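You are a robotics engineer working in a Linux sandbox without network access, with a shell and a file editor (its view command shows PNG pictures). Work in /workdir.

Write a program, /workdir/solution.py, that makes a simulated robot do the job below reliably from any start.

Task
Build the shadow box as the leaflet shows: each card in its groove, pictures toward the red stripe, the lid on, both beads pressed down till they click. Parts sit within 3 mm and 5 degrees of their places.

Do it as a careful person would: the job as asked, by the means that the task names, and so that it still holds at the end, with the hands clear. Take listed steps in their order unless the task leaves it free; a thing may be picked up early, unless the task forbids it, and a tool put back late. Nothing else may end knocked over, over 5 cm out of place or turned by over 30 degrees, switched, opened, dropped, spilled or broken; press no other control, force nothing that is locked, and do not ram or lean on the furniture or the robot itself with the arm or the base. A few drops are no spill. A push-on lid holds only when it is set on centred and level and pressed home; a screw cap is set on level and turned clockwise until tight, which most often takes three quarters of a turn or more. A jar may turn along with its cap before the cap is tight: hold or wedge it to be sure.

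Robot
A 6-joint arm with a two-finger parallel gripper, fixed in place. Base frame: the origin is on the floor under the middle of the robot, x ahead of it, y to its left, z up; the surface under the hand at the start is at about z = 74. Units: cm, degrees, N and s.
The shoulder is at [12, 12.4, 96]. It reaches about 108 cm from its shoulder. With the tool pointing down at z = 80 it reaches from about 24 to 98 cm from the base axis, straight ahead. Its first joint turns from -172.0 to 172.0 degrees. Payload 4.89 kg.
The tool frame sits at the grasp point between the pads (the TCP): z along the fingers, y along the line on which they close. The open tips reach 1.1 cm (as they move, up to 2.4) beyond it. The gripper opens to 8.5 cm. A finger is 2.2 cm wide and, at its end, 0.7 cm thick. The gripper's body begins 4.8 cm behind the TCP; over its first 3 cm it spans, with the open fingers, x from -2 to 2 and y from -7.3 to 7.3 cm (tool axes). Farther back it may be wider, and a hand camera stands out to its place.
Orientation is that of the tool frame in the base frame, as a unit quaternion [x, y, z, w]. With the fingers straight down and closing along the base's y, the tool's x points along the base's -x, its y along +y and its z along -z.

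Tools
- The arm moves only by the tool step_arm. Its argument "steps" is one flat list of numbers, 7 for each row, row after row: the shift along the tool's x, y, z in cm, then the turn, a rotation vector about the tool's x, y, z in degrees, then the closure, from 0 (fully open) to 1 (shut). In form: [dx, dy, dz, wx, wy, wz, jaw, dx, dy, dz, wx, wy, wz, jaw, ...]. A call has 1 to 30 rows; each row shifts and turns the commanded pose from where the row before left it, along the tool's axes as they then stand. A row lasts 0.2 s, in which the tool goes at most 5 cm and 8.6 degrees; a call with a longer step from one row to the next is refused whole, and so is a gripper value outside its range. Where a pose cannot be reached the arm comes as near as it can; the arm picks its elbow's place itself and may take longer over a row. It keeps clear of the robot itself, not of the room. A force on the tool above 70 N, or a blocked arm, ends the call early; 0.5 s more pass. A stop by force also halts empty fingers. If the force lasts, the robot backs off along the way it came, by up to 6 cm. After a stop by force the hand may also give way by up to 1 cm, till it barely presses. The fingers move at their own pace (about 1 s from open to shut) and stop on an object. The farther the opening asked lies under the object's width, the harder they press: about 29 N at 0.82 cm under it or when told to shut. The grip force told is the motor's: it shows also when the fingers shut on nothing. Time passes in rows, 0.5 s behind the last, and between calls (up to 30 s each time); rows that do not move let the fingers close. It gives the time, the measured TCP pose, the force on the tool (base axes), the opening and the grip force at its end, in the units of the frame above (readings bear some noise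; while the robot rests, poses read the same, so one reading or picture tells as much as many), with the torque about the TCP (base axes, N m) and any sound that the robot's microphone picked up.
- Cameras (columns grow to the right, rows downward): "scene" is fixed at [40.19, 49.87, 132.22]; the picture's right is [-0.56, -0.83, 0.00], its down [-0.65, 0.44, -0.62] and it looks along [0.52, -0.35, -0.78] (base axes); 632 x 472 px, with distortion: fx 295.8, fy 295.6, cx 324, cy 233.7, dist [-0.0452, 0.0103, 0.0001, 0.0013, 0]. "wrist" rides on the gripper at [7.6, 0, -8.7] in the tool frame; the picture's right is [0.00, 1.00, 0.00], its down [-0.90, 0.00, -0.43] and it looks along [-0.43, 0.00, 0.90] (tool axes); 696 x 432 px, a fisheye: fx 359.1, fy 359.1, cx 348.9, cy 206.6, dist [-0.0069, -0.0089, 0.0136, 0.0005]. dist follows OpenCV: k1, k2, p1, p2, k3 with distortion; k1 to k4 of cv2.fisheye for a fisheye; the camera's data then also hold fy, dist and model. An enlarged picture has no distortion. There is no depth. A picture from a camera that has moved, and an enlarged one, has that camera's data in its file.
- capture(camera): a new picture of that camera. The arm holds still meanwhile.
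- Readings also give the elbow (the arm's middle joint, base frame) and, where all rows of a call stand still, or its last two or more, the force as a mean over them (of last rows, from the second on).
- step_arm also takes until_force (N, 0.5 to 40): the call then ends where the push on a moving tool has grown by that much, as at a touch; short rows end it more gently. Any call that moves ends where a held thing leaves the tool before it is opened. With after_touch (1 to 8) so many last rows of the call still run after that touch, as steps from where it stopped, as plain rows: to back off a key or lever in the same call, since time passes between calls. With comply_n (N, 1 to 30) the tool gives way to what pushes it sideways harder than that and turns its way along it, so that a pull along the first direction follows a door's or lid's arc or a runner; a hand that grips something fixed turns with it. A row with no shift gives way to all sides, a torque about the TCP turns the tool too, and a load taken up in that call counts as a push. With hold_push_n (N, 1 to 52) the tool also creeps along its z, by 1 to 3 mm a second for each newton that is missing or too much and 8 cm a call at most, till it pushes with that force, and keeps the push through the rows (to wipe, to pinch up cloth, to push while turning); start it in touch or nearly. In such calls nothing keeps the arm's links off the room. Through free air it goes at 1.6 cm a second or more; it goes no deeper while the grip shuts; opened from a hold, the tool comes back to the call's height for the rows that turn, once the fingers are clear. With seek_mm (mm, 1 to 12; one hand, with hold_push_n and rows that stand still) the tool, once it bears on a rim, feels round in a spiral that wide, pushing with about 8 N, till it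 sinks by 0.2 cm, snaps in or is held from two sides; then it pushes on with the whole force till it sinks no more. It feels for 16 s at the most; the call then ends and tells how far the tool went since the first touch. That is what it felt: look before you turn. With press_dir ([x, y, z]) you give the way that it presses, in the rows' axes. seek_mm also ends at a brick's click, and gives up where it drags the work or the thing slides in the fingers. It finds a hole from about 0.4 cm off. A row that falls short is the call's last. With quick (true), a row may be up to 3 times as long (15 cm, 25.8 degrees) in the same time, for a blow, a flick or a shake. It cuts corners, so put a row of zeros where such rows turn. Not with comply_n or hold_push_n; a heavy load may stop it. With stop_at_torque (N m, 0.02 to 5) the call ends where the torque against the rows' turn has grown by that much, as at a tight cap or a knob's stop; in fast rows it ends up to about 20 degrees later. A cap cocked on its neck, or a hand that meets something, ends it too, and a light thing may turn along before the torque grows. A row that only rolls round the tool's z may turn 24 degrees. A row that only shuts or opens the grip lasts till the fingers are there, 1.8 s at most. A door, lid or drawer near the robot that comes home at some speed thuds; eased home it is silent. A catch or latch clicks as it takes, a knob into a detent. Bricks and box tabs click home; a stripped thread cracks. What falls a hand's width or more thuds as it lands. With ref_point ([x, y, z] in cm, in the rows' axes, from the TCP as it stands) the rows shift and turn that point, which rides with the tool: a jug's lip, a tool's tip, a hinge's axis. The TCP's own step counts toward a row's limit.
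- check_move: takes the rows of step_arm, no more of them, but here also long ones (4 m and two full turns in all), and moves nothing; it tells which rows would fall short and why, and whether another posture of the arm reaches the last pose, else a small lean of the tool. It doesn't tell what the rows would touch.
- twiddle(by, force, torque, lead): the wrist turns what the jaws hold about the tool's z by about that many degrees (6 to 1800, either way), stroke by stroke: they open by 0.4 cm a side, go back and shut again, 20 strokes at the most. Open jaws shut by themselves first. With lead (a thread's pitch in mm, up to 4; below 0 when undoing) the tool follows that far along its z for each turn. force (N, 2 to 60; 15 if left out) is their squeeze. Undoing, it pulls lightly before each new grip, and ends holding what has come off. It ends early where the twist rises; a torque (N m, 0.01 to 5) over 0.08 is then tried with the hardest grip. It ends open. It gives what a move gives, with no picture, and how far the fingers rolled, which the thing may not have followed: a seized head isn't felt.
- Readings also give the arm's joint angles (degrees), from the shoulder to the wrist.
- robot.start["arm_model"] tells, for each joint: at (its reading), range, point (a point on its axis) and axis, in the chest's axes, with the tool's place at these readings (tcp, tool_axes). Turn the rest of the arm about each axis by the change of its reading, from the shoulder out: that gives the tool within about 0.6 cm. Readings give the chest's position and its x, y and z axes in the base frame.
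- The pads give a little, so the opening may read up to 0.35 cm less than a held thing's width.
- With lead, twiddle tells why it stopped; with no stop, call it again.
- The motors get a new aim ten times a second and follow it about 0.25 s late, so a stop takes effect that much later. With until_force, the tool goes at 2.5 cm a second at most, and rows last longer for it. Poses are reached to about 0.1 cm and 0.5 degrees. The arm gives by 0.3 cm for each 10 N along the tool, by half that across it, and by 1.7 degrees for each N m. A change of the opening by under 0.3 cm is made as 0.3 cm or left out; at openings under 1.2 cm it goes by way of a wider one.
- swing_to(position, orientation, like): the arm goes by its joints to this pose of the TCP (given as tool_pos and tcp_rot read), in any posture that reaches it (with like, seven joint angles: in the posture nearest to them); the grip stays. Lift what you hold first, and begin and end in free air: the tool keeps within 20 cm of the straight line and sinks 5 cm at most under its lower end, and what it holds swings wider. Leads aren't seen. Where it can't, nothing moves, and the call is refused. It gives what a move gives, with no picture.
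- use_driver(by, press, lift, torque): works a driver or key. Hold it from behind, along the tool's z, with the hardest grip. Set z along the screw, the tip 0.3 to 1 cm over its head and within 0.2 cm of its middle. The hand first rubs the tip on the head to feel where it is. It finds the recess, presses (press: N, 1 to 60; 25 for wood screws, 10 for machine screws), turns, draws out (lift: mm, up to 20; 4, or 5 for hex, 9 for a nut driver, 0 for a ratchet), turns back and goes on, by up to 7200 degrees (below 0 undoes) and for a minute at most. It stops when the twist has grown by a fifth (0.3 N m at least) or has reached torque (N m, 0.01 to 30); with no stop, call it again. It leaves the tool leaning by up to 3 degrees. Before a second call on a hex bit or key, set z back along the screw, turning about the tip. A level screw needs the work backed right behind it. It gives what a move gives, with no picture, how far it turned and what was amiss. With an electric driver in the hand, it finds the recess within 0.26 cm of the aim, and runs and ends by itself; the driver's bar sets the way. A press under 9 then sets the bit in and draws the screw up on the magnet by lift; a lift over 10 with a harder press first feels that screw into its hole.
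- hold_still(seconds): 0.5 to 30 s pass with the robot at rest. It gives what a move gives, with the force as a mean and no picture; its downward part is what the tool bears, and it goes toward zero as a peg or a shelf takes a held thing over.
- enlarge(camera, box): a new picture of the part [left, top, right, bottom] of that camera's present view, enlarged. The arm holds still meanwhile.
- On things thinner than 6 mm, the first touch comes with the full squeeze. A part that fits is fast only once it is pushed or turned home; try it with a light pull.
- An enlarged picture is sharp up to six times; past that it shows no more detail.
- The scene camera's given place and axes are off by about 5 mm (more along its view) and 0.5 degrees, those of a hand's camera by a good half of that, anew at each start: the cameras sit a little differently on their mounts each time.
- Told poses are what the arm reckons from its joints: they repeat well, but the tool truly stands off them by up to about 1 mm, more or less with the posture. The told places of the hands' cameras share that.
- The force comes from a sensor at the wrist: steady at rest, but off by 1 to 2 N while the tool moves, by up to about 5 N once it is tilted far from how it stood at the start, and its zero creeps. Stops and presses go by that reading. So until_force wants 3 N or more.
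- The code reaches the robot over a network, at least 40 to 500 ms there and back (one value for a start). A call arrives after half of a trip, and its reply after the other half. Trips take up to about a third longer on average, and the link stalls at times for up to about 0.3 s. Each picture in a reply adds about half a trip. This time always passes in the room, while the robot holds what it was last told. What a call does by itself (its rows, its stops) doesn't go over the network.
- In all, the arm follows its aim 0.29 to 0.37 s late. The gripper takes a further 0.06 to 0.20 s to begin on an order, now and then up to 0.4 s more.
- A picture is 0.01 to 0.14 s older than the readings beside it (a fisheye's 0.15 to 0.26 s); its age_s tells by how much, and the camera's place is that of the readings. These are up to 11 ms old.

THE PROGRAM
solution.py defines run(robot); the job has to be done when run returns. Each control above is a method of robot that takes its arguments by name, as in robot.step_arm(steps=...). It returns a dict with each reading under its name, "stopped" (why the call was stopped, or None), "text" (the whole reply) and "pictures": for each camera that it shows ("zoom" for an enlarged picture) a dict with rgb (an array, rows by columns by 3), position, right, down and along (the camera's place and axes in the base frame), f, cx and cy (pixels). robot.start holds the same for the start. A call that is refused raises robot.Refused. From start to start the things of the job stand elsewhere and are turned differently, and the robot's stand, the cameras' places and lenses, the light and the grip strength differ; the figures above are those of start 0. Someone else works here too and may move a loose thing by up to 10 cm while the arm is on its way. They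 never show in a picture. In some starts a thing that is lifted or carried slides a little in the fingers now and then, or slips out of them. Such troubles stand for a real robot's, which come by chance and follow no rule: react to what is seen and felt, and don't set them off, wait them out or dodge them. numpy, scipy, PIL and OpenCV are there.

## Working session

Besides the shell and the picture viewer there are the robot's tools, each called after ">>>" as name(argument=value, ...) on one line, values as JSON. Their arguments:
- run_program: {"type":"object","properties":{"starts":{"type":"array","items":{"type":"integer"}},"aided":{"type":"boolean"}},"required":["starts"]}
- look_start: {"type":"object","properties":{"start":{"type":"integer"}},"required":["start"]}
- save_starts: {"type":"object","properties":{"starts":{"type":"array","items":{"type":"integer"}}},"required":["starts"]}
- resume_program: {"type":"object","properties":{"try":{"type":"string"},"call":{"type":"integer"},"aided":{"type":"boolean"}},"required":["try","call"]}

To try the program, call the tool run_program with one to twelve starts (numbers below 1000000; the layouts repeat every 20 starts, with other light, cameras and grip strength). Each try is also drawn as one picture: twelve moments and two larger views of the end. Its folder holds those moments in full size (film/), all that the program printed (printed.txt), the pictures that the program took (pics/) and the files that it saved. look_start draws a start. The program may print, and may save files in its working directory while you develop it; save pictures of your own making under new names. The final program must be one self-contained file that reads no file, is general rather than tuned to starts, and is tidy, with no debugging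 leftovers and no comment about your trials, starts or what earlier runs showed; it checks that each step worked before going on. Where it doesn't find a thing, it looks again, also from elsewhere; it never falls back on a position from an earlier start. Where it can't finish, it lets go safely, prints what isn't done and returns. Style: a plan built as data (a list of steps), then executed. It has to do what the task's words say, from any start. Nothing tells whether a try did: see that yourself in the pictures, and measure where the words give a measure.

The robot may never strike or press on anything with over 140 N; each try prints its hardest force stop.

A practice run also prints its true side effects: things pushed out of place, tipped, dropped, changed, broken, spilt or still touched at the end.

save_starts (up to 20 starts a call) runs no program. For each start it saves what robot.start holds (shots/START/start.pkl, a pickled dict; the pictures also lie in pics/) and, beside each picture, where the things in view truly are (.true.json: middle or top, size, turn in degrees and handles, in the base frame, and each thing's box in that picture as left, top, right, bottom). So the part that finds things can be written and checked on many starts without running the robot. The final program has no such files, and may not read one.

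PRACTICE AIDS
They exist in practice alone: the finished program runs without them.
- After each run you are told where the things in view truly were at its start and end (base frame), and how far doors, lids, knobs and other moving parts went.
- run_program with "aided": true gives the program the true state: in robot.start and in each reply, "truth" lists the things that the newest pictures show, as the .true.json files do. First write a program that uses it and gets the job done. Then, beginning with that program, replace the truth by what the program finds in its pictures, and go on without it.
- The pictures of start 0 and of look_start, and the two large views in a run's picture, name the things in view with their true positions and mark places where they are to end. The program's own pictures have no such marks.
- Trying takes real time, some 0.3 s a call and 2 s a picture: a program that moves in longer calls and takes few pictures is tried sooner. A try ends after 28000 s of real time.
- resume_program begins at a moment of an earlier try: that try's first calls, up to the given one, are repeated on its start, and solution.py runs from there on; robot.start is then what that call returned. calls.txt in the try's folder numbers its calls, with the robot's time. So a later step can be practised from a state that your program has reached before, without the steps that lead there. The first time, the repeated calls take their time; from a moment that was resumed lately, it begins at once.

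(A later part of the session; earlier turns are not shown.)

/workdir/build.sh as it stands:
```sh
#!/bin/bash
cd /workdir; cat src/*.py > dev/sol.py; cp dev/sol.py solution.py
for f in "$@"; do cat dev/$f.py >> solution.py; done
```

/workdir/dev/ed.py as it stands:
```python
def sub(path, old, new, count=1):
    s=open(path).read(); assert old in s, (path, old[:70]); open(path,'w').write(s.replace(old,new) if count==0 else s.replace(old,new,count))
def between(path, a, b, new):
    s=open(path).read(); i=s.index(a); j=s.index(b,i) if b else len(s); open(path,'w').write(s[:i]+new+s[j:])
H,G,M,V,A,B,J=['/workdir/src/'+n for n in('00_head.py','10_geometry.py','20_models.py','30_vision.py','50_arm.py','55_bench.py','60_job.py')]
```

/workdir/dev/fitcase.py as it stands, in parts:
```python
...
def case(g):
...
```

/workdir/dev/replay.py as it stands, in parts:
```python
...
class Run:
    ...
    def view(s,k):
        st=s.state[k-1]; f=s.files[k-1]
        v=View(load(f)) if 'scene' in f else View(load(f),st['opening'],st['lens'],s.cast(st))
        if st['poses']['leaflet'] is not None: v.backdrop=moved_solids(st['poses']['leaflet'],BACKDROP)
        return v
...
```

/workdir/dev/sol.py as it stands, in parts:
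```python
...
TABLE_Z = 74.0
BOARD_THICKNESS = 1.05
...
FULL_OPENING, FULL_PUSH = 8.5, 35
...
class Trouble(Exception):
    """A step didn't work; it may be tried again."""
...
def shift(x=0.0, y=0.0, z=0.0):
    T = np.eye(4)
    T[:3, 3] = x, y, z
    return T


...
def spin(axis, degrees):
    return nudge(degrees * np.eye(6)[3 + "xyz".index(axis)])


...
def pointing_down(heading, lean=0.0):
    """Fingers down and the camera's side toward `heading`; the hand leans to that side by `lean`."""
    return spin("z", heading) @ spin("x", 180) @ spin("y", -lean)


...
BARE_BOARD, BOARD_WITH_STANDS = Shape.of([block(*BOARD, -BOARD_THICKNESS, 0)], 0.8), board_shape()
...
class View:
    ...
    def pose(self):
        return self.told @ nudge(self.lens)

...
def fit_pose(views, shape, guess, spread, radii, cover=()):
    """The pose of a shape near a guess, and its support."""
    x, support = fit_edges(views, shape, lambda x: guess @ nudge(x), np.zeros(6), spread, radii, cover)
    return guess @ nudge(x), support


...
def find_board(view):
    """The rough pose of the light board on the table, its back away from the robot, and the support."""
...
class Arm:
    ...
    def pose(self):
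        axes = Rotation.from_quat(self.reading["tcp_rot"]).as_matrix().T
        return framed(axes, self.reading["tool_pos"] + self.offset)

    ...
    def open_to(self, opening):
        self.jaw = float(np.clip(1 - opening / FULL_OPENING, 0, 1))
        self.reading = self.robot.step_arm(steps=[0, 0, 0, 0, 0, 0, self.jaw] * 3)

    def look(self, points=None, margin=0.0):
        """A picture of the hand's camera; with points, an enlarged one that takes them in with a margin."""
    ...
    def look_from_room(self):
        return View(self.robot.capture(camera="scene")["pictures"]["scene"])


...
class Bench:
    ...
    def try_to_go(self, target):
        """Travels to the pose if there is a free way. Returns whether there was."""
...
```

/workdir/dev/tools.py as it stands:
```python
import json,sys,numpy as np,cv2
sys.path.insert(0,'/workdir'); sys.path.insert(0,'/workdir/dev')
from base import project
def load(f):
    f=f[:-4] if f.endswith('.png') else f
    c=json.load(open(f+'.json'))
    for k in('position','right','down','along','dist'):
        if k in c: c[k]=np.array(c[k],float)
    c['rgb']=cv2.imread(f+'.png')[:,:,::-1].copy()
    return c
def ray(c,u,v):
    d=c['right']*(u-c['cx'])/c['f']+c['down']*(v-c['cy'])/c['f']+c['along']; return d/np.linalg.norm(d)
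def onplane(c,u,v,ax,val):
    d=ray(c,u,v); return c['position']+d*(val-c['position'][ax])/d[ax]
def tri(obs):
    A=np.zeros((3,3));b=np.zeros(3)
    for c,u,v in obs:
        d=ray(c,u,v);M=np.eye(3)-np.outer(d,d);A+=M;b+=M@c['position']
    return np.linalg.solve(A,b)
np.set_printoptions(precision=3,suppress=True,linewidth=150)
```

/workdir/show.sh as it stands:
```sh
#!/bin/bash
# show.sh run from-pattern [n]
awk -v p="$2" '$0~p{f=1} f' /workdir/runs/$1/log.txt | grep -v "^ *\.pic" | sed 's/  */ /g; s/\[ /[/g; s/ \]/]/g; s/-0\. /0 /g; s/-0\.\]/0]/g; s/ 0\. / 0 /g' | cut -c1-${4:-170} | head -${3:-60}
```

```bash
cd /workdir; ./show.sh 027_start29 ">press_bead_on first" 40 170; for s in 27 28; do grep -B6 -A3 "TROUBLE" runs/027_start$s/log.txt | grep -v "\.pic" | sed 's/  */ /g' | cut -c1-150; done
```

```text
>press_bead_on first bead 1 [call 214 t=404.9]
 ~fit_bead (<[4.7 30.76 0.99] r[-0.1 -0.3 44.7]>, 0.81) 20s
 <spot_bead True <[4.7 30.76 0.99] r[0 0 44.7]> 28s
 <choose_grasp (G[0. 0 1.7]z[0. 0 -1.]x[1. 0 0.], <[-0.05 7.22 13.4] r[0 0 -179.9]>)
 >take first bead [call 224 t=422.8]
 ~sight_bead d(tool) [-0.03 0.01 0 0 0.02 -0.01] (<[4.68 30.73 0.99] r[0. 0 44.8]>, 0.87)
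 =truth red end bead [0.08 7.05 21.88] -118.00 18 in tool [-0.26 -0.08 -2.89]
 ~fit_pose CLOSED_CASE (<[-0.05 -0.04 0] r[0. 0 0.3]>, 0.69) d [0 0.05 0 0 0. 0.25]
 ~sight_bead d(tool) [0. -0.14 -0.28 -0.02 -0.02 0.02] (<[-0.2 7.04 17.58] r[-0.2 -0.1 179.7]>, 0.00)
 !!TROUBLE it has slid too far in the fingers [call 240] line 1216
>set_down [call 241 t=455.9]
 #247 stopped in row 22 touch [0.3 -0.4 0.9] w 1.67 <[4.7 30.78 0.67] r[0.1 0 44.6]>
>press_bead_on first bead 1 [call 249 t=472.7]
 =truth red end bead [4.92 30.85 1.08] 107.00 0
 ~fit_bead (<[4.87 30.98 0.99] r[-0.3 -0.6 44.8]>, 0.81) 13s
 <spot_bead True <[4.87 30.98 0.99] r[0 0 44.7]> 20s
 <choose_grasp (G[0. 0 1.7]z[0. 0 -1.]x[1. 0 0.], <[-0.09 7.26 13.4] r[0 0 -179.7]>)
 >take first bead [call 259 t=491.1]
 ~sight_bead d(tool) [-0.02 0.05 0 -0.03 -0.01 -0.01] (<[4.89 30.93 0.99] r[0 0 44.8]>, 0.91)
 =truth red end bead [-0.06 7.19 17.68] -117.00 0 in tool [0.04 -0.01 1.41]
 =truth red end bead [-9.24 10.91 1.08] -19.00 0
 ~fit_pose CLOSED_CASE (<[-0.04 -0.04 0] r[0. 0 0.3]>, 0.67) d [0. 0 0 0 0. 0.01]
 ~sight_bead d(tool) [0. 0.01 -0.15 0.01 0 0.02] (<[-0.05 7.28 17.56] r[-0.2 0.5 -179.6]>, 0.78)
 #281 stopped in row 6: touch [0.3 -0.1 1.1] w 1.86 <[-0.06 7.29 13.46] r[-0.3 -0.3 -179.6]>
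 =truth purple hill [2.74 -0.04 6.68] -135.00 0
 =truth red end bead [-0.06 7.19 13.58] -117.00 0 in tool [0. -0.01 4.39]
 ~sight_bead d(tool) [0 0.02 -0.11 0 0. -0.02] (<[-0.08 7.28 13.51] r[0 0 0.3]>, 0.95)
 #288 stopped in row 22 touch [0.5 0 1.] w 0.00
 #291 heard: snap [-1.2 0.9 13.1] w 0.00
 ~sight_bead d(tool) [0 0.03 -0.05 0 -0.01 0.01] (<[-0.08 7.29 13.45] r[0 0 0.3]>, 0.92)
<press_bead_on True 53s
>press_bead_on second bead -1 [call 296 t=557.0]
 ~fit_bead (<[-9.31 11.05 1.03] r[-0.7 -1.5 44.7]>, 0.75) 17s
 <spot_bead True <[-9.31 11.05 1.03] r[0 0 44.7]> 23s
 <choose_grasp (G[-0.28 0.28 1.83]z[0.15 -0.15 -0.98]x[-0.69 0.69 -0.21], <[0 -7.34 13.4] r[0. 0 45.3]>)
 >take second bead [call 306 t=573.8]
 ~sight_bead d(tool) [0.03 -0.05 -0.01 -0.02 0 0.01] (<[-9.34 11. 1.03] r[0. 0 44.7]>, 0.79)
 =truth red end bead [0.02 -7.38 17.58] -18.00 1 in tool [-0.05 -0.03 1.82]
 ~fit_pose CLOSED_CASE (<[-0.12 -0.06 0] r[0. 0 0.3]>, 0.67) d [-0.07 -0.02 0 0 0 0.]
 ~sight_bead d(tool) [0.02 0.01 0.1 0.01 -0.01 -0.02] (<[-0.01 -7.27 17.41] r[-0.4 0.1 45.4]>, 0.91)
 <spot_bead True <[-0.63 28.32 0.99] r[ 0. 0. -0.2]> 28s
 <choose_grasp (G[0. 0. 1.7]z[ 0. -0. -1.]x[1. 0. 0.], <[-0. 7.23 13.4 ] r[ -0. -0. 179.8]>)
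 >take first bead [call 235 t=450.0]
 =truth red end bead [-7. 33.64 1.04] 57.00 0
 ~sight_bead d(tool) [ 0.89 0.53 -0.01 0.01 -0.01 -0.01] (<[ 0.25 27.78 0.99] r[ 0. 0. -0.2]>, 0.00)
 !!TROUBLE it isn't where it was [call 239] line 1193
>press_bead_on first bead 1 [call 239 t=463.9]
 <spot_bead True <[-3.21 31.97 1.02] r[ 0. -0. -0.2]> 12s
 <choose_grasp (G[0. 0. 1.7]z[ 0. -0. -1.]x[1. 0. 0.], <[ 0.25 -7.28 13.4 ] r[ 0. -0. -179.2]>)
 >take second bead [call 367 t=686.1]
 =truth red end bead [-6.39 36.14 1.09] -45.00 0 in tool [-3.23 -4.27 5.08]
 ~sight_bead d(tool) [ 0.16 -0.23 -0. 0.02 0.01 -0.02] (<[-3.05 32.19 1.02] r[ 0. -0. -0.2]>, 0.00)
 !!TROUBLE it isn't where it was [call 371] line 1193
>press_bead_on second bead -1 [call 371 t=698.5]
```

View /workdir/runs/027_start29/film.png

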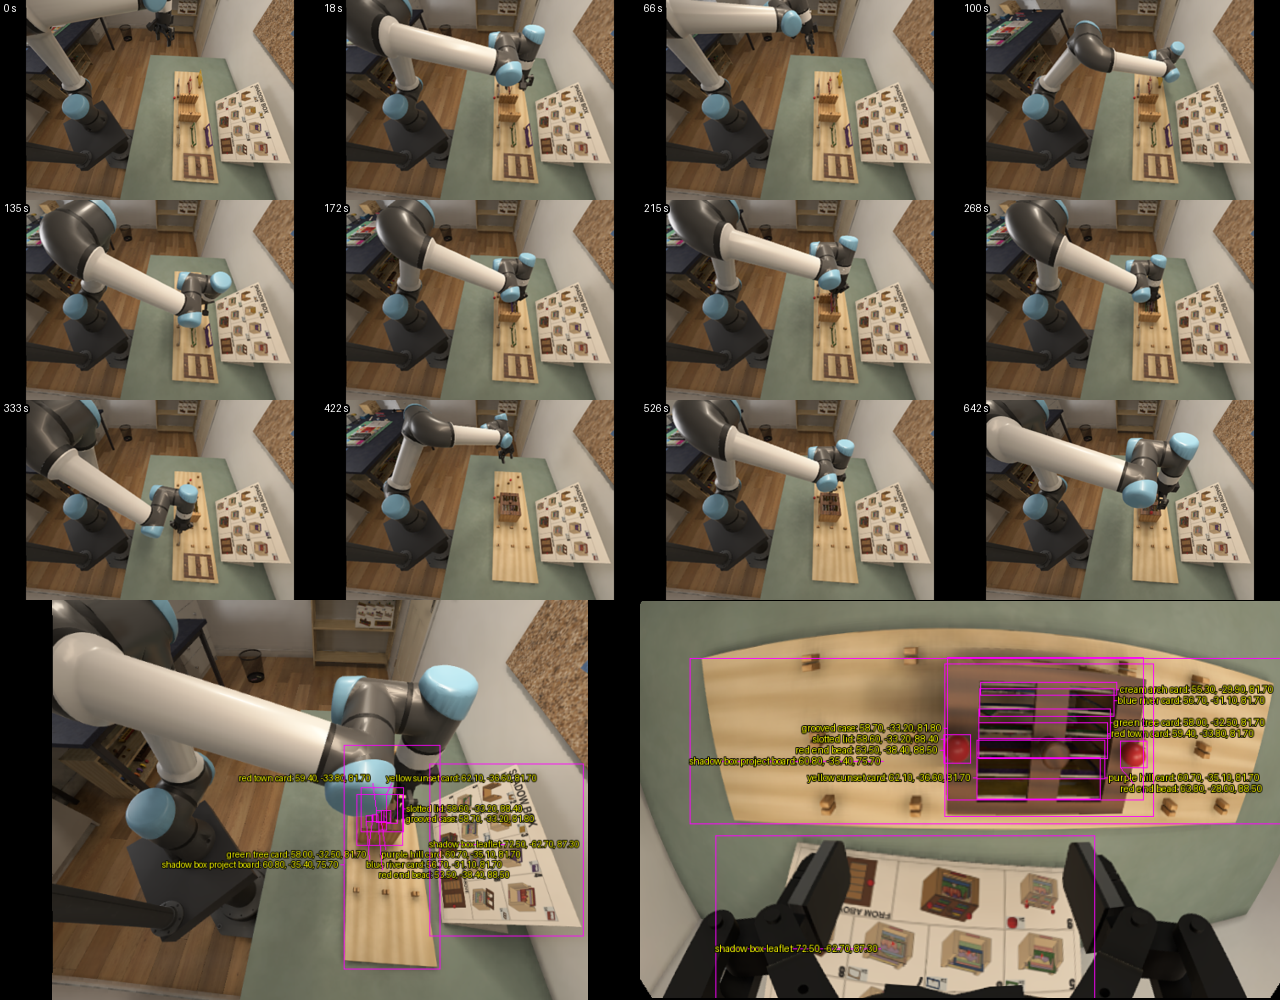

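```bash
cd /workdir && grep -n -B12 "it has slid" runs/027_start29/log.txt | grep pic; sed -n 224,249p runs/027_start29/calls.txt | tr '\n' ';'; cat > dev/t1.py <<'E'
from replay import *
r=Run('027_start29')
ks=[k for k,s in enumerate(r.state,1) if s['held']==['first bead']]
print(ks,[r.state[k-1]['opening'] for k in ks])
ks=[ks[0]-1]+ks
cv2.imwrite('/workdir/pics/a.png',np.hstack([cv2.resize(r.view(k).picture['rgb'][:,:,::-1],(380,380)) for k in ks]))
E
PYTHONPATH=dev:$PYTHONPATH python dev/t1.py
```

```text
150-    .pic39
155-    .pic40
157-  .pic41
160-  .pic42
224 422.9 s enlarge;225 432.0 s step_arm;226 435.3 s step_arm;227 436.4 s hold_still;228 436.5 s enlarge;229 437.8 s step_arm;230 438.7 s step_arm;231 439.6 s step_arm;232 440.5 s step_arm;233 443.1 s step_arm;234 444.8 s step_arm;235 446.7 s step_arm;236 451.7 s step_arm;237 452.8 s hold_still;238 452.9 s enlarge;239 454.2 s hold_still;240 454.3 s enlarge;241 455.9 s step_arm;242 460.9 s step_arm;243 461.8 s step_arm;244 462.7 s step_arm;245 463.6 s step_arm;246 464.6 s step_arm;247 469.5 s step_arm;248 471.0 s step_arm;249 472.7 s step_arm;[41, 42, 47, 48] [1.67, 1.67, 1.86, 1.86]
```

View /workdir/pics/a.png

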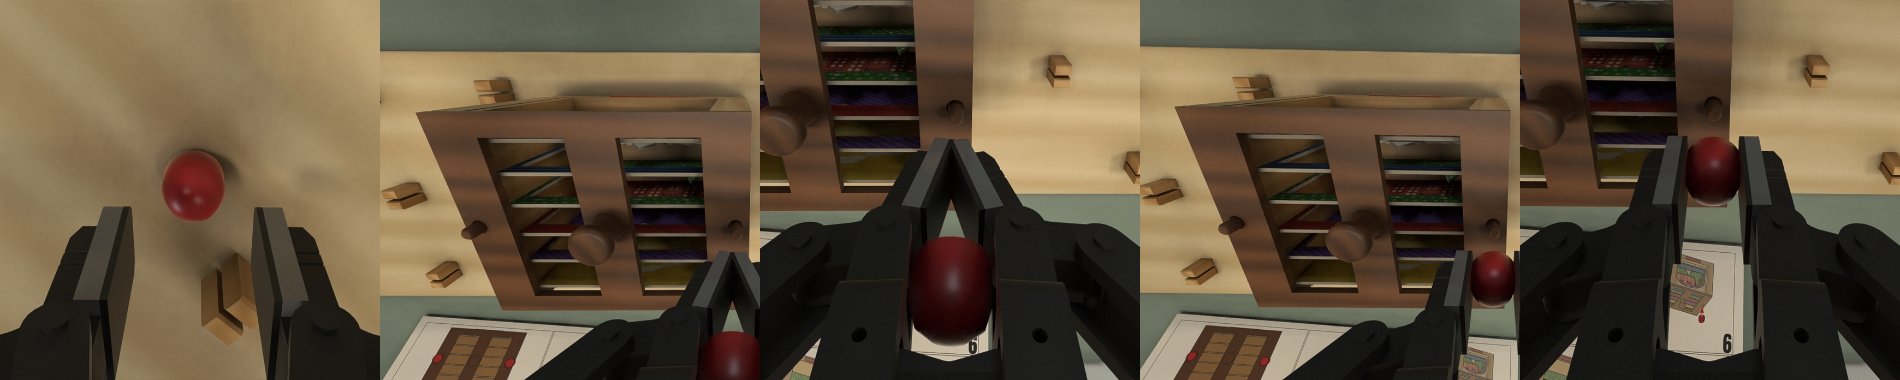

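```bash
cd /workdir && cat > dev/e1.py <<'E'
from ed import *
between(B,'    def find_kit(self):','        self.kit = self.case.pose = kit\n','''    def sight_board(self):
        """A view of the board from above and its pose. Looks where the room's camera shows it, else all round."""
        arm = self.arm
        self.kit, _ = find_board(arm.look_from_room())
        lookouts = [self.kit @ shift(-12, y) for y in (0, 25, -25)]
        lookouts += [spin("z", bearing) @ shift(48, 0, TABLE_Z + BOARD_THICKNESS) for bearing in (0, 30, -30, 60, -60)]
        for lookout in lookouts:
            if self.try_to_go(shift(z=38) @ lookout @ pointing_down(180)):
                view = arm.look()
                kit, support = max((fit_pose([view], BARE_BOARD, guess, [3, 3, 0.3, 0.01, 0.01, 3], (20, 12, 8, 5, 3))
                                    for guess in (self.kit, find_board(view)[0])), key=score_of)
                if support > 0.45:
                    return view, kit
        raise Trouble("the board wasn't found")

    def find_kit(self):
        """Finds board, leaflet and case, and tunes the hand's camera on the board's wood and on the case."""
        arm = self.arm
        arm.open_to(FULL_OPENING)
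        view, kit = self.sight_board()
''')
E
PYTHONPATH=dev:$PYTHONPATH python dev/e1.py && ./build.sh dbg && grep -n -A28 "def sight_board" src/55_bench.py | tail -12; awk 'length>120' dev/sol.py | wc -l
```

```text
151-        arm = self.arm
152-        arm.open_to(FULL_OPENING)
153-        view, kit = self.sight_board()
154-        self.kit = self.case.pose = kit
155-        wood = view.sample(view.pixels(carry(kit, np.linspace(BARE_BOARD.points, BARE_BOARD.points / 2, 5)[1:])))
156-        arm.cast = arm.cast + np.median(wood - wood[..., 1:2], axis=(0, 1))
157-        self.leaflet.pose, _ = find_leaflet(View(view.picture, arm.opening, cast=arm.cast), kit)
158-        self.fit_case([view], 0.5)
159-        sides = [(145, 25), (215, 25), (270, -5), (90, -5), (180, 10), (180, 30)]
160-        views = self.look_from(sides, 4, self.case.points(), 29 + self.attempt)
161-        if len(views) < 3:
162-            raise Trouble("the hand can't get round the case")
0
```

>>> run_program(starts=[30,31,32,33,34,35,36,37,38,39], aided=true)

```text
start 30: the program ran to its end; ended at 858 s after 381 calls; force stops 0; side effects: none; picture: runs/028_start30/film.png
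truly, at the start (base frame, cm): yellow sunset card middle [66.5, 62.0, 80.1], turned -90.0 degrees; purple hill card middle [66.5, 15.0, 80.1], turned -90.0 degrees; red town card middle [57.5, 54.0, 80.1], turned -90.0 degrees; green tree card middle [57.5, 15.0, 80.1], turned -90.0 degrees; blue river card middle [48.5, 51.0, 80.1], turned -90.0 degrees; cream arch card middle [48.5, 15.0, 80.1], turned -90.0 degrees; slotted lid middle [63.1, -7.3, 76.6], turned -97.0 degrees; red end bead middle [69.2, 59.7, 76.1], turned -103.0 degrees; red end bead middle [53.0, 44.3, 76.1], turned -63.0 degrees; grooved case middle [55.0, 33.0, 81.8], turned -90.0 degrees; shadow box project board middle [58.0, 33.0, 75.7], turned -90.0 degrees
truly, at the end (base frame, cm): yellow sunset card middle [59.7, 32.9, 81.7], turned -90.0 degrees; purple hill card middle [57.8, 32.9, 81.7], turned -90.0 degrees; red town card middle [55.9, 32.9, 81.7], turned -90.0 degrees; green tree card middle [54.0, 33.1, 81.7], turned -90.0 degrees; blue river card middle [52.1, 33.0, 81.7], turned -90.0 degrees; cream arch card middle [50.2, 32.9, 81.7], turned -91.0 degrees; slotted lid middle [54.9, 33.1, 88.4], turned -90.0 degrees; red end bead middle [54.9, 25.7, 88.5], turned 2.0 degrees; red end bead middle [55.0, 40.3, 88.5], turned 57.0 degrees; grooved case middle [55.0, 33.0, 81.8], turned -90.0 degrees; shadow box project board middle [58.0, 33.0, 75.7], turned -90.0 degrees; shadow box leaflet middle [86.9, 42.9, 87.3], turned -89.0 degrees
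The shadow box is built.

start 31: the program ran to its end; ended at 645 s after 363 calls; force stops 0; side effects: none; picture: runs/028_start31/film.png
truly, at the start (base frame, cm): yellow sunset card middle [66.5, 62.0, 80.1], turned -90.0 degrees; purple hill card middle [66.5, 15.0, 80.1], turned -90.0 degrees; red town card middle [57.5, 54.0, 80.1], turned -90.0 degrees; green tree card middle [57.5, 15.0, 80.1], turned -90.0 degrees; blue river card middle [48.5, 51.0, 80.1], turned -90.0 degrees; cream arch card middle [48.5, 15.0, 80.1], turned -90.0 degrees; slotted lid middle [59.4, -10.1, 76.5], turned 0.0 degrees; red end bead middle [62.7, 65.5, 76.1], turned -55.0 degrees; red end bead middle [46.2, 60.2, 76.1], turned -125.0 degrees; grooved case middle [55.0, 33.0, 81.8], turned -90.0 degrees; shadow box project board middle [58.0, 33.0, 75.7], turned -90.0 degrees
truly, at the end (base frame, cm): yellow sunset card middle [59.8, 32.9, 81.7], turned -90.0 degrees; purple hill card middle [57.9, 32.9, 81.7], turned -90.0 degrees; red town card middle [56.0, 32.9, 81.7], turned -90.0 degrees; green tree card middle [54.1, 33.0, 81.7], turned -90.0 degrees; blue river card middle [52.2, 33.0, 81.7], turned -90.0 degrees; cream arch card middle [50.3, 33.0, 81.7], turned -90.0 degrees; slotted lid middle [55.1, 33.0, 88.4], turned 90.0 degrees; red end bead middle [55.1, 40.3, 88.5], turned 125.0 degrees; red end bead middle [55.0, 25.7, 88.5], turned 55.0 degrees; grooved case middle [55.1, 33.0, 81.8], turned -90.0 degrees; shadow box project board middle [58.0, 33.0, 75.7], turned -90.0 degrees; shadow box leaflet middle [85.2, 27.1, 87.3], turned -94.0 degrees
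The shadow box is built.

start 32: the program ran to its end; ended at 618 s after 337 calls; force stops 0; side effects: none; picture: runs/028_start32/film.png
truly, at the start (base frame, cm): yellow sunset card middle [76.5, 27.0, 80.1], turned -90.0 degrees; purple hill card middle [76.5, -20.0, 80.1], turned -90.0 degrees; red town card middle [67.5, 19.0, 80.1], turned -90.0 degrees; green tree card middle [67.5, -20.0, 80.1], turned -90.0 degrees; blue river card middle [58.5, 16.0, 80.1], turned -90.0 degrees; cream arch card middle [58.5, -20.0, 80.1], turned -90.0 degrees; slotted lid middle [75.2, -43.1, 76.6], turned 135.0 degrees; red end bead middle [64.5, 30.0, 76.1], turned 45.0 degrees; red end bead middle [71.0, 10.4, 76.1], turned -65.0 degrees; grooved case middle [65.0, -2.0, 81.8], turned -90.0 degrees; shadow box project board middle [68.0, -2.0, 75.7], turned -90.0 degrees; shadow box leaflet middle [92.5, -6.8, 87.3], turned -91.0 degrees
truly, at the end (base frame, cm): yellow sunset card middle [69.7, -2.0, 81.7], turned -90.0 degrees; purple hill card middle [67.8, -2.1, 81.7], turned -90.0 degrees; red town card middle [65.9, -2.1, 81.7], turned -90.0 degrees; green tree card middle [64.0, -2.0, 81.7], turned -90.0 degrees; blue river card middle [62.1, -2.1, 81.7], turned -90.0 degrees; cream arch card middle [60.3, -2.1, 81.7], turned -90.0 degrees; slotted lid middle [65.0, -2.1, 88.4], turned 90.0 degrees; red end bead middle [65.0, 5.3, 88.5], turned -137.0 degrees; red end bead middle [65.0, -9.3, 88.5], turned 85.0 degrees; grooved case middle [65.0, -2.0, 81.8], turned -90.0 degrees; shadow box project board middle [68.0, -2.0, 75.7], turned -90.0 degrees; shadow box leaflet middle [92.5, -6.8, 87.3], turned -91.0 degrees
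The shadow box is built.

start 33: the program ran to its end; ended at 1177 s after 670 calls; force stops 0; side effects: none; picture: runs/028_start33/film.png
truly, at the start (base frame, cm): yellow sunset card middle [87.3, -20.9, 80.1], turned -135.0 degrees; purple hill card middle [54.1, -54.1, 80.1], turned -135.0 degrees; red town card middle [75.3, -20.2, 80.1], turned -135.0 degrees; green tree card middle [47.7, -47.7, 80.1], turned -135.0 degrees; blue river card middle [66.8, -15.9, 80.1], turned -135.0 degrees; cream arch card middle [41.4, -41.4, 80.1], turned -135.0 degrees; slotted lid middle [33.2, -64.5, 76.6], turned 115.0 degrees; red end bead middle [69.2, -17.3, 76.1], turned -71.0 degrees; red end bead middle [51.4, -18.6, 75.0], turned -127.0 degrees
truly, at the end (base frame, cm): yellow sunset card middle [62.0, -36.7, 81.7], turned -136.0 degrees; purple hill card middle [60.6, -35.3, 81.7], turned -136.0 degrees; red town card middle [59.3, -33.9, 81.7], turned -136.0 degrees; green tree card middle [58.0, -32.5, 81.7], turned -136.0 degrees; blue river card middle [56.7, -31.1, 81.7], turned -136.0 degrees; cream arch card middle [55.4, -29.8, 81.7], turned -136.0 degrees; slotted lid middle [58.7, -33.2, 88.4], turned -136.0 degrees; red end bead middle [63.9, -28.1, 88.5], turned 62.0 degrees; red end bead middle [53.5, -38.3, 88.5], turned -55.0 degrees; grooved case middle [58.7, -33.2, 81.8], turned -136.0 degrees; shadow box project board middle [60.8, -35.4, 75.7], turned -135.0 degrees; shadow box leaflet middle [81.6, -54.8, 87.3], turned -134.0 degrees
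second bead: it slipped out of the fingers
second bead: it slipped out of the fingers
second bead: it doesn't go into its place
The shadow box is built.

start 34: the program ran to its end; ended at 598 s after 324 calls; force stops 0; side effects: none; picture: runs/028_start34/film.png
truly, at the start (base frame, cm): yellow sunset card middle [66.5, 57.0, 80.1], turned -90.0 degrees; purple hill card middle [66.5, 10.0, 80.1], turned -90.0 degrees; red town card middle [57.5, 49.0, 80.1], turned -90.0 degrees; green tree card middle [57.5, 10.0, 80.1], turned -90.0 degrees; blue river card middle [48.5, 46.0, 80.1], turned -90.0 degrees; cream arch card middle [48.5, 10.0, 80.1], turned -90.0 degrees; slotted lid middle [57.5, -8.4, 76.6], turned 29.0 degrees; red end bead middle [53.3, 49.0, 76.1], turned -88.0 degrees; red end bead middle [64.3, 39.2, 76.1], turned -8.0 degrees
truly, at the end (base frame, cm): yellow sunset card middle [59.7, 28.0, 81.7], turned -90.0 degrees; purple hill card middle [57.8, 28.0, 81.7], turned -90.0 degrees; red town card middle [55.9, 28.1, 81.7], turned -90.0 degrees; green tree card middle [54.0, 28.0, 81.7], turned -90.0 degrees; blue river card middle [52.1, 28.0, 81.7], turned -90.0 degrees; cream arch card middle [50.2, 28.1, 81.7], turned -90.0 degrees; slotted lid middle [55.0, 28.0, 88.4], turned -90.0 degrees; red end bead middle [55.0, 20.7, 88.5], turned 92.0 degrees; red end bead middle [55.0, 35.3, 88.5], turned 172.0 degrees; grooved case middle [55.0, 28.0, 81.8], turned -90.0 degrees; shadow box project board middle [58.0, 28.0, 75.7], turned -90.0 degrees; shadow box leaflet middle [87.2, 24.5, 87.3], turned -90.0 degrees
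The shadow box is built.

start 35: the program ran to its end; ended at 930 s after 504 calls; force stops 0; side effects: none; picture: runs/028_start35/film.png
truly, at the start (base frame, cm): yellow sunset card middle [66.5, 62.0, 80.1], turned -90.0 degrees; purple hill card middle [66.5, 15.0, 80.1], turned -90.0 degrees; red town card middle [57.5, 54.0, 80.1], turned -90.0 degrees; green tree card middle [57.5, 15.0, 80.1], turned -90.0 degrees; blue river card middle [48.5, 51.0, 80.1], turned -90.0 degrees; cream arch card middle [48.5, 15.0, 80.1], turned -90.0 degrees; slotted lid middle [64.5, -5.4, 76.6], turned 139.0 degrees; red end bead middle [56.3, 44.6, 76.1], turned -152.0 degrees; red end bead middle [45.8, 52.4, 76.1], turned 42.0 degrees; grooved case middle [55.0, 33.0, 81.8], turned -90.0 degrees; shadow box project board middle [58.0, 33.0, 75.7], turned -90.0 degrees
truly, at the end (base frame, cm): yellow sunset card middle [59.8, 32.9, 81.7], turned -91.0 degrees; purple hill card middle [57.9, 33.0, 81.7], turned -92.0 degrees; red town card middle [55.9, 33.0, 81.7], turned -91.0 degrees; green tree card middle [54.0, 33.0, 81.7], turned -91.0 degrees; blue river card middle [52.1, 33.1, 81.7], turned -91.0 degrees; cream arch card middle [50.3, 33.1, 81.7], turned -92.0 degrees; slotted lid middle [55.0, 33.1, 88.4], turned 89.0 degrees; red end bead middle [55.2, 40.3, 88.5], turned -18.0 degrees; red end bead middle [54.9, 25.7, 88.5], turned -143.0 degrees; grooved case middle [55.0, 33.0, 81.8], turned -91.0 degrees; shadow box project board middle [58.0, 33.0, 75.7], turned -90.0 degrees; shadow box leaflet middle [85.5, 38.9, 87.3], turned -87.0 degrees
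yellow sunset card: it doesn't go into its place
yellow sunset card: it slipped out of the fingers
The shadow box is built.

start 36: the program ran to its end; ended at 905 s after 426 calls; force stops 0; side effects: none; picture: runs/028_start36/film.png
truly, at the start (base frame, cm): yellow sunset card middle [76.5, 52.0, 80.1], turned -90.0 degrees; purple hill card middle [76.5, 5.0, 80.1], turned -90.0 degrees; red town card middle [67.5, 44.0, 80.1], turned -90.0 degrees; green tree card middle [67.5, 5.0, 80.1], turned -90.0 degrees; blue river card middle [58.5, 41.0, 80.1], turned -90.0 degrees; cream arch card middle [58.5, 5.0, 80.1], turned -90.0 degrees; slotted lid middle [72.1, -19.1, 76.6], turned -116.0 degrees; red end bead middle [72.4, 38.0, 76.1], turned -138.0 degrees; grooved case middle [65.0, 23.0, 81.8], turned -90.0 degrees; shadow box project board middle [68.0, 23.0, 75.7], turned -90.0 degrees
truly, at the end (base frame, cm): yellow sunset card middle [69.8, 22.9, 81.7], turned -90.0 degrees; purple hill card middle [67.8, 23.0, 81.7], turned -90.0 degrees; red town card middle [65.9, 23.0, 81.7], turned -90.0 degrees; green tree card middle [64.1, 23.0, 81.7], turned -90.0 degrees; blue river card middle [62.1, 22.9, 81.7], turned -90.0 degrees; cream arch card middle [60.2, 22.9, 81.7], turned -90.0 degrees; slotted lid middle [65.0, 23.1, 88.4], turned 90.0 degrees; red end bead middle [65.0, 15.7, 88.5], turned -169.0 degrees; red end bead middle [65.0, 30.3, 88.5], turned 40.0 degrees; grooved case middle [65.0, 23.0, 81.8], turned -90.0 degrees; shadow box project board middle [68.0, 23.0, 75.7], turned -90.0 degrees; shadow box leaflet middle [95.3, 27.2, 87.3], turned -87.0 degrees
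The shadow box is built.

start 37: the program ran to its end; ended at 719 s after 361 calls; force stops 0; side effects: none; picture: runs/028_start37/film.png
truly, at the start (base frame, cm): yellow sunset card middle [66.5, 67.0, 80.1], turned -90.0 degrees; purple hill card middle [66.5, 20.0, 80.1], turned -90.0 degrees; red town card middle [57.5, 59.0, 80.1], turned -90.0 degrees; green tree card middle [57.5, 20.0, 80.1], turned -90.0 degrees; blue river card middle [48.5, 56.0, 80.1], turned -90.0 degrees; cream arch card middle [48.5, 20.0, 80.1], turned -90.0 degrees; slotted lid middle [56.9, -2.3, 76.6], turned -103.0 degrees; red end bead middle [47.8, 67.3, 76.1], turned -136.0 degrees; red end bead middle [43.8, 48.5, 74.9], turned 85.0 degrees
truly, at the end (base frame, cm): yellow sunset card middle [59.6, 37.9, 81.7], turned -92.0 degrees; purple hill card middle [57.7, 38.1, 81.7], turned -92.0 degrees; red town card middle [55.8, 38.1, 81.7], turned -92.0 degrees; green tree card middle [54.0, 38.1, 81.7], turned -92.0 degrees; blue river card middle [52.0, 38.2, 81.7], turned -92.0 degrees; cream arch card middle [50.2, 38.3, 81.7], turned -92.0 degrees; slotted lid middle [54.9, 38.2, 88.4], turned 88.0 degrees; red end bead middle [55.1, 45.4, 88.5], turned 42.0 degrees; red end bead middle [54.7, 30.8, 88.5], turned -162.0 degrees; grooved case middle [54.9, 38.1, 81.8], turned -92.0 degrees; shadow box project board middle [58.0, 38.0, 75.7], turned -90.0 degrees; shadow box leaflet middle [84.1, 31.8, 87.3], turned -92.0 degrees
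The shadow box is built.

start 38: the program ran to its end; ended at 690 s after 363 calls; force stops 0; side effects: none; picture: runs/028_start38/film.png
truly, at the start (base frame, cm): yellow sunset card middle [66.5, 47.0, 80.1], turned -90.0 degrees; purple hill card middle [66.5, 0.0, 80.1], turned -90.0 degrees; red town card middle [57.5, 39.0, 80.1], turned -90.0 degrees; green tree card middle [57.5, 0.0, 80.1], turned -90.0 degrees; blue river card middle [48.5, 36.0, 80.1], turned -90.0 degrees; cream arch card middle [48.5, 0.0, 80.1], turned -90.0 degrees; slotted lid middle [63.5, -21.6, 76.6], turned -37.0 degrees; red end bead middle [55.3, 29.7, 76.1], turned -144.0 degrees; red end bead middle [63.2, 48.2, 76.1], turned 131.0 degrees; grooved case middle [55.0, 18.0, 81.8], turned -90.0 degrees; shadow box project board middle [58.0, 18.0, 75.7], turned -90.0 degrees
truly, at the end (base frame, cm): yellow sunset card middle [59.7, 18.1, 81.7], turned -90.0 degrees; purple hill card middle [57.7, 18.0, 81.7], turned -90.0 degrees; red town card middle [55.8, 18.0, 81.7], turned -90.0 degrees; green tree card middle [53.9, 18.1, 81.7], turned -90.0 degrees; blue river card middle [52.0, 18.0, 81.7], turned -90.0 degrees; cream arch card middle [50.1, 18.1, 81.7], turned -90.0 degrees; slotted lid middle [54.9, 18.0, 88.4], turned 90.0 degrees; red end bead middle [54.9, 10.8, 88.5], turned -9.0 degrees; red end bead middle [54.9, 25.4, 88.5], turned -48.0 degrees; grooved case middle [54.9, 18.1, 81.8], turned -90.0 degrees; shadow box project board middle [58.0, 18.0, 75.7], turned -90.0 degrees; shadow box leaflet middle [83.3, 28.3, 87.3], turned -91.0 degrees
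The shadow box is built.

start 39: the program ran to its end; ended at 822 s after 393 calls; force stops 0; side effects: none; picture: runs/028_start39/film.png
truly, at the start (base frame, cm): yellow sunset card middle [66.5, 57.0, 80.1], turned -90.0 degrees; purple hill card middle [66.5, 10.0, 80.1], turned -90.0 degrees; red town card middle [57.5, 49.0, 80.1], turned -90.0 degrees; green tree card middle [57.5, 10.0, 80.1], turned -90.0 degrees; blue river card middle [48.5, 46.0, 80.1], turned -90.0 degrees; cream arch card middle [48.5, 10.0, 80.1], turned -90.0 degrees; slotted lid middle [65.2, -8.1, 76.6], turned 58.0 degrees; red end bead middle [47.1, 60.2, 76.1], turned 142.0 degrees; red end bead middle [40.3, 49.7, 75.0], turned -54.0 degrees
truly, at the end (base frame, cm): yellow sunset card middle [59.8, 28.1, 81.7], turned -90.0 degrees; purple hill card middle [57.8, 28.1, 81.7], turned -90.0 degrees; red town card middle [55.9, 28.1, 81.7], turned -90.0 degrees; green tree card middle [54.0, 28.1, 81.7], turned -90.0 degrees; blue river card middle [52.1, 28.1, 81.7], turned -90.0 degrees; cream arch card middle [50.2, 28.1, 81.7], turned -90.0 degrees; slotted lid middle [54.9, 28.0, 88.4], turned -90.0 degrees; red end bead middle [55.0, 35.4, 88.5], turned -23.0 degrees; red end bead middle [55.0, 20.8, 88.5], turned -42.0 degrees; grooved case middle [55.0, 28.1, 81.8], turned -90.0 degrees; shadow box project board middle [58.0, 28.0, 75.7], turned -90.0 degrees; shadow box leaflet middle [85.1, 37.5, 87.3], turned -88.0 degrees
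first bead: it isn't where it was
The shadow box is built.
```

```bash
cd /workdir; ./show.sh 028_start35 ">insert_card yellow" 62 150
```

```text
>insert_card yellow sunset card 0 [call 41 t=81.2]
 <choose_grasp (G[5.43 -0.58 0]z[-0.97 0.24 0.]x[-0.24 -0.97 0.], <[4.95 0.03 6.6] r[0 -90. 0]>)
 >take yellow sunset card [call 41 t=81.2]
 ~fit_pose CARD (<[11.51 29.01 5.08] r[0.1 -90.2 -0.2]>, 0.89) d [0.01 -0.02 0 -0.12 -0.18 0.02]
 =truth yellow sunse [4.82 0.21 19.74] -90.00 0 in tool [0.61 -0.01 5.44]
 ~fit_pose CASE (<[0.18 0.07 0.] r[0 0 0]>, 0.75) d [-0.02 0.04 0 0 0 0.]
 ~sight_held_card [-1.79 0.28 0 0 0 -2.73]
 #61 stopped in row 5: touch [0. 0.7 0.6] w 0.20 <[4.98 0.16 14.63] r[0 -90.1 -0.2]>
 #62 stopped in row 2: touch [-0.3 0.3 0.7] w 0.20 <[4.97 0.16 14.6] r[0 -90.1 -0.2]>
 =truth yellow sunse [5.02 0.01 21.64] -90.00 3 in tool [0.7 -0.03 5.39]
 ~fit_pose CASE (<[0.15 0.06 0.] r[0 0 0]>, 0.71) d [-0.03 -0.02 0 0 0 0.01]
 ~sight_held_card [0.04 -0.05 0 0 0 0.51]
 #72 stopped in row 5: touch [-0.3 0.5 1.1] w 0.20 <[4.97 0.11 14.7] r[-0.1 -90. 0.]>
 #73 stopped in row 2: touch [-0.2 0.2 0.3] w 0.20 <[4.96 0.12 14.6] r[-0.2 -89.9 0]>
 ~fit_pose CASE (<[0.2 0.07 0.] r[0 0 0]>, 0.73) d [0.05 0.01 0 0 0 -0.02]
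 ~sight_held_card [-0.04 -0.06 0 0. 0 0.62]
 #83 stopped in row 5: touch [0. 0.7 1.1] w 0.20 <[5. 0.19 14.59] r[-0.1 -90. 0.]>
 #84 stopped in row 2: touch [-0.3 0.4 0.5] w 0.20 <[5.02 0.17 14.55] r[-0.1 -90.1 0.]>
 =truth yellow sunse [5.02 0.01 21.34] -90.00 4 in tool [0.8 0 5.65]
 ~fit_pose CASE (<[0.17 0.08 0.] r[0 0 0]>, 0.70) d [-0.03 0.01 0 0 0 -0.01]
 ~sight_held_card [0 -0.09 0 0. 0 0.84]
 #94 stopped in row 4: touch [-0.6 0.8 0.5] w 0.20 <[5.02 -0.26 14.95] r[0.2 -89.9 -0.2]>
 #95 stopped in row 3: touch [-0.4 0.4 0.1] w 0.20 <[4.96 -0.27 14.91] r[0.2 -89.8 -0.2]>
 ~fit_pose CASE (<[0.19 0.08 0.] r[0 0 0]>, 0.73) d [0.02 0 0. 0 0 0.]
 ~sight_held_card [0. -0.09 0 0. 0 0.84]
 #105 stopped in row 4: touch [-0.5 1. 1.2] w 0.20 <[5.14 0.07 14.89] r[0 -89.5 0.]>
 #106 stopped in row 2: touch [-1. 0.7 1.2] w 0.20 <[5.16 0.08 14.88] r[0.1 -89.4 0.1]>
 =truth yellow sunse [4.82 0.11 21.44] -90.00 3 in tool [0.85 0.02 5.58]
 ~fit_pose CASE (<[0.16 0.08 0.] r[0 0 -0.1]>, 0.74) d [-0.03 0 0 0 0 -0.05]
 ~sight_held_card [0 -0.02 0 0 0 0.17]
 #116 stopped in row 4: touch [0.4 0.9 0.8] w 0.20 <[4.77 0.01 14.86] r[-0.1 -90.3 -0.2]>
 #117 stopped in row 2: touch [0.3 0.6 0.5] w 0.20 <[4.8 0 14.83] r[-0.2 -90.3 -0.2]>
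 ~fit_pose CASE (<[0.19 0.12 0.] r[0 0 -0.1]>, 0.73) d [0.02 0.04 0 0 0 0.01]
 ~sight_held_card [0 -0.02 0 0. 0 0.17]
 #127 stopped in row 5: touch [-0.9 1.1 -0.2] w 0.20 <[5.18 0.3 14.78] r[0.2 -89.8 -0.3]>
 #128 stopped in row 3: touch [0.2 0.1 -0.1] w 0.20 <[5.13 0.3 14.69] r[0. -90. -0.2]>
 ~fit_pose CASE (<[0.25 0.05 0.] r[0 0 -0.6]>, 0.74) d [0.07 -0.07 0 0 0 -0.54]
 ~sight_held_card [0. -0.01 0 0. 0 0.06]
 #138 stopped in row 4: touch [0.2 0.4 1.] w 0.20 <[4.68 -0.22 14.87] r[0 -90. -0.2]>
 #139 stopped in row 2: touch [0.3 0.5 0.8] w 0.20 <[4.71 -0.24 14.84] r[0 -90. -0.2]>
 ~fit_pose CASE (<[0.24 0.05 0.] r[0 0 -0.6]>, 0.75) d [-0.01 0 0 0 0 0.01]
 ~sight_held_card [1.78 -0.21 0 0 0 2.98]
 #147 stopped in row 22 touch [-0.4 0.7 1.3] w 0.20 <[5.16 -0.21 16.85] r[-0.7 -90.2 -0.5]>
 #148 stopped in row 4: touch [-0.1 0.6 1.5] w 0.20 <[5.16 -0.22 16.85] r[-0.7 -90.3 -0.4]>
 =truth yellow sunse [5.02 0.11 19.64] -91.00 1 in tool [0.95 -0.03 5.52]
 ~fit_pose CASE (<[0.23 0.05 0.] r[0 0 -0.6]>, 0.76) d [-0.01 0 0 0 0 0]
 ~sight_held_card [-1.81 0.25 0 0 0 -2.45]
 #158 stopped in row 5: touch [0.8 0.4 0.1] w 0.20 <[4.8 0.28 14.53] r[-0.6 -90.6 -0.6]>
 #159 stopped in row 3: touch [1.3 0.6 -0.2] w 0.20 <[4.8 0.24 14.45] r[-0.5 -90.7 -0.4]>
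 !!TROUBLE it doesn't go into its place [call 160] line 1260
>put_card_in_stand yellow sunset card [call 161 t=287.4]
 =truth yellow sunse [11.5 28.96 12.14] -90.00 3 in tool [0.95 0.03 5.54]
 ~fit_pose BOARD_WITH_STANDS (<[0.02 0.12 0] r[0 0 0.1]>, 0.54) d [0.02 0.12 0 0 0 0.12]
>insert_card yellow sunset card 0 [call 173 t=314.0]
 >search yellow sunset card [call 173 t=314.0]
 =truth yellow sunse [11.54 28.62 5.04] -90.00 0
 ~fit_pose BOARD_WITH_STANDS (<[0.02 -0.1 0] r[0 0 -0.1]>, 0.63) d [0.02 -0.1 0 0 0 -0.13]
 ~search_pose LEAFLET (<[20.9 5.26 -0.99] r[0 0 3.1]>, 0.46) d [-0.1 -0.06 0 0 0 -0.11] 3s
 ~search_pose CARD (<[11.52 28.56 4.99] r[-0.1 -90. -0.1]>, 0.89) d [-0.01 -0.57 -0.11 -0.22 0 -0.01] 3s
 ~search_pose CARD (<[11.52 28.56 4.99] r[0 -90. -0.1]>, 0.90) d [-0.01 -0.44 -0.02 -0.08 -0.01 -0.05] 3s
 <spot_card True <[11.52 28.56 4.99] r[0 -90. -0.1]> 6s
 <choose_grasp (G[5.43 -0.58 0]z[-0.97 0.24 0.]x[-0.24 -0.97 0.], <[4.94 -0.01 6.6] r[-0.5 -90. -0.5]>)
```

```bash
cd /workdir && ./show.sh 028_start33 ">press_bead_on second" 400 140 | grep -v "CLOSED_CASE\|LEAFLET\|BOARD_WITH\|~fit_bead" | head -64
```

```text
>press_bead_on second bead -1 [call 269 t=493.4]
 <spot_bead False None
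 >search second bead [call 269 t=493.4]
 <spot_bead False None
 <spot_bead True <[-15.34 5.19 -0.11] r[-5.8 89.8 5.7]> 19s
 >turn_bead_up second bead [call 303 t=548.9]
 <choose_grasp (G[-2. 0 0.]z[1. 0 0]x[0 1. 0.], <[-1. -31. 0.99] r[34.9 84.9 -35.]>)
 >take second bead [call 303 t=548.9]
 ~sight_bead d(tool) [-0.02 0.02 0 0 0 0] (<[-15.31 5.17 -0.11] r[-5.8 89.8 5.7]>, 0.89)
 >set_down [call 314 t=574.8]
 #315 heard: thud;stopped in row 18: the held thing left the tool; the commanded pose is now the measured one [0.2 -0.8 -0.1] w 0.00 <[-2.78
 !!TROUBLE it slipped out of the fingers [call 315] line 919
>press_bead_on second bead -1 [call 317 t=582.2]
 =truth red end bead [-5.25 -20.75 0.92] -165.00 90
 <spot_bead False None 6s
 >search second bead [call 327 t=601.5]
 <spot_bead True <[-5.52 -20.77 0.95] r[23.3 88.2 -23.]> 15s
 >turn_bead_up second bead [call 348 t=634.0]
 <choose_grasp (G[-2. 0 -0.01]z[1. 0 0.01]x[0. 1. 0.], <[-1. -31. 0.99] r[35.2 85.3 -34.8]>)
 >take second bead [call 348 t=634.0]
 ~sight_bead d(tool) [-0.01 -0.02 0 0 0 -0.02] (<[-5.54 -20.78 0.95] r[23.3 88.2 -23.]>, 0.85)
 #359 stopped in row 6: the held thing left the tool; the commanded pose is now the measured one [1.3 -0.5 -0.4] w 0.00 <[-5.52 -20.7 3.5] r
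 !!TROUBLE it slipped out of the fingers [call 359] line 919
>press_bead_on second bead -1 [call 361 t=663.9]
 =truth red end bead [-5.4 -20.56 0.92] -36.00 105
 <spot_bead True <[-5.5 -20.54 0.94] r[30.4 102.4 -27.1]> 13s
 >turn_bead_up second bead [call 371 t=682.9]
 <choose_grasp (G[-1.77 -0.09 -1.11]z[0.96 0.05 0.26]x[-0.26 -0.01 0.96], <[-1. -31. 0.99] r[-37.5 84. 33.1]>)
 >take second bead [call 371 t=682.9]
 ~sight_bead d(tool) [-0.04 -0.02 0 0.02 -0.02 0.01] (<[-5.52 -20.5 0.94] r[30.5 102.4 -27.1]>, 0.96)
 >set_down [call 382 t=704.9]
 #389 stopped in row 19 touch [-0.5 -0.7 1.1] w 1.92 <[-0.91 -31.01 0.91] r[-37.5 84.3 33.1]>
<press_bead_on False 28s
>press_bead_on second bead -1 [call 391 t=726.3]
 =truth red end bead [-0.97 -30.86 0.92] 90.00 90
 =truth red end bead [0.05 7.4 13.42] 62.00 0
 <spot_bead True <[-1.07 -30.94 0.96] r[-34.8 85.3 34.7]> 12s
 >turn_bead_up second bead [call 401 t=745.6]
 <choose_grasp (G[-1.74 0 0.99]z[0.87 0 -0.5]x[0.5 0 0.87], <[-1. -31. 1.21] r[-8. 19.2 44.8]>)
 >take second bead [call 401 t=745.6]
 ~sight_bead d(tool) [-0.12 -0.01 0.07 0.01 0 0] (<[-1.18 -31.03 0.96] r[-34.8 85.3 34.7]>, 0.89)
 >set_down [call 413 t=773.0]
 #419 stopped in row 19 touch [-0.2 -0.6 0.5] w 1.92 <[-1.02 -31.03 1.13] r[-8.3 19.5 44.7]>
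<press_bead_on False 24s
>press_bead_on second bead -1 [call 421 t=787.0]
 =truth red end bead [-1.25 -31.29 1.02] 169.00 0
 <spot_bead True <[-1.29 -31.33 0.98] r[0 0 45.3]> 12s
 <choose_grasp (G[0. 0 1.7]z[0. 0 -1.]x[1. 0 0.], <[-0.18 -7.21 13.4] r[0 0 179.4]>)
 >take second bead [call 431 t=806.4]
 ~sight_bead d(tool) [-0.06 0 0 0.01 -0.01 -0.01] (<[-1.33 -31.37 0.98] r[0. 0 45.3]>, 0.86)
 =truth red end bead [-0.31 -7.31 17.52] -57.00 0 in tool [0.17 -0.02 1.61]
 ~sight_bead d(tool) [0. -0.02 0.22 0.03 0 0.01] (<[-0.18 -7.32 17.19] r[-0.3 -0.3 179.1]>, 0.78)
 #453 stopped in row 29 touch [0.9 -0.3 0.1] w 1.92 <[-0.1 -7.26 14.08] r[-0.1 -0.2 179.6]>
 #454 stopped in row 4: touch [0.5 -0.3 0.5] w 1.92 <[-0.1 -7.26 14.08] r[-0.1 -0.2 179.6]>
 =truth red end bead [-0.24 -7.24 17.72] -57.00 1 in tool [0.16 -0.05 1.58]
 =truth red end bead [0.05 7.4 13.42] 62.00 0
 ~sight_bead d(tool) [0. -0.02 0.05 0 0 -0.01] (<[-0.16 -7.26 17.31] r[0.2 0.3 179.1]>, 0.80)
 #465 stopped in row 30 touch [0.3 -1.4 1.3] w 1.92 <[-0.11 -7.22 14.01] r[-0.1 -0.2 179.6]>
 #466 stopped in row 4: touch [0.7 -1.2 1.1] w 1.92 <[-0.11 -7.22 14.01] r[-0.1 -0.2 179.6]>
 ~sight_bead d(tool) [0 0.03 -0.11 0.02 0 0.] (<[-0.17 -7.22 17.57] r[-0.1 -0.2 179.1]>, 0.86)
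 #477 stopped in row 30 touch [0.2 -1.1 0.7] w 1.92 <[-0.06 -7.12 14.14] r[-0.1 -0.2 179.1]>
 #478 stopped in row 4: touch [0. -0.9 0.2] w 1.92 <[-0.06 -7.12 14.14] r[-0.1 -0.2 179.1]>
 ~sight_bead d(tool) [0. 0.01 -0.04 0 0 0.01] (<[-0.1 -7.28 17.44] r[0.2 0.4 179.6]>, 0.78)
 #489 stopped in row 28 touch [0.4 -1.8 0.7] w 1.92 <[-0.11 -7.4 14.18] r[-0.3 -0.2 179.1]>
```

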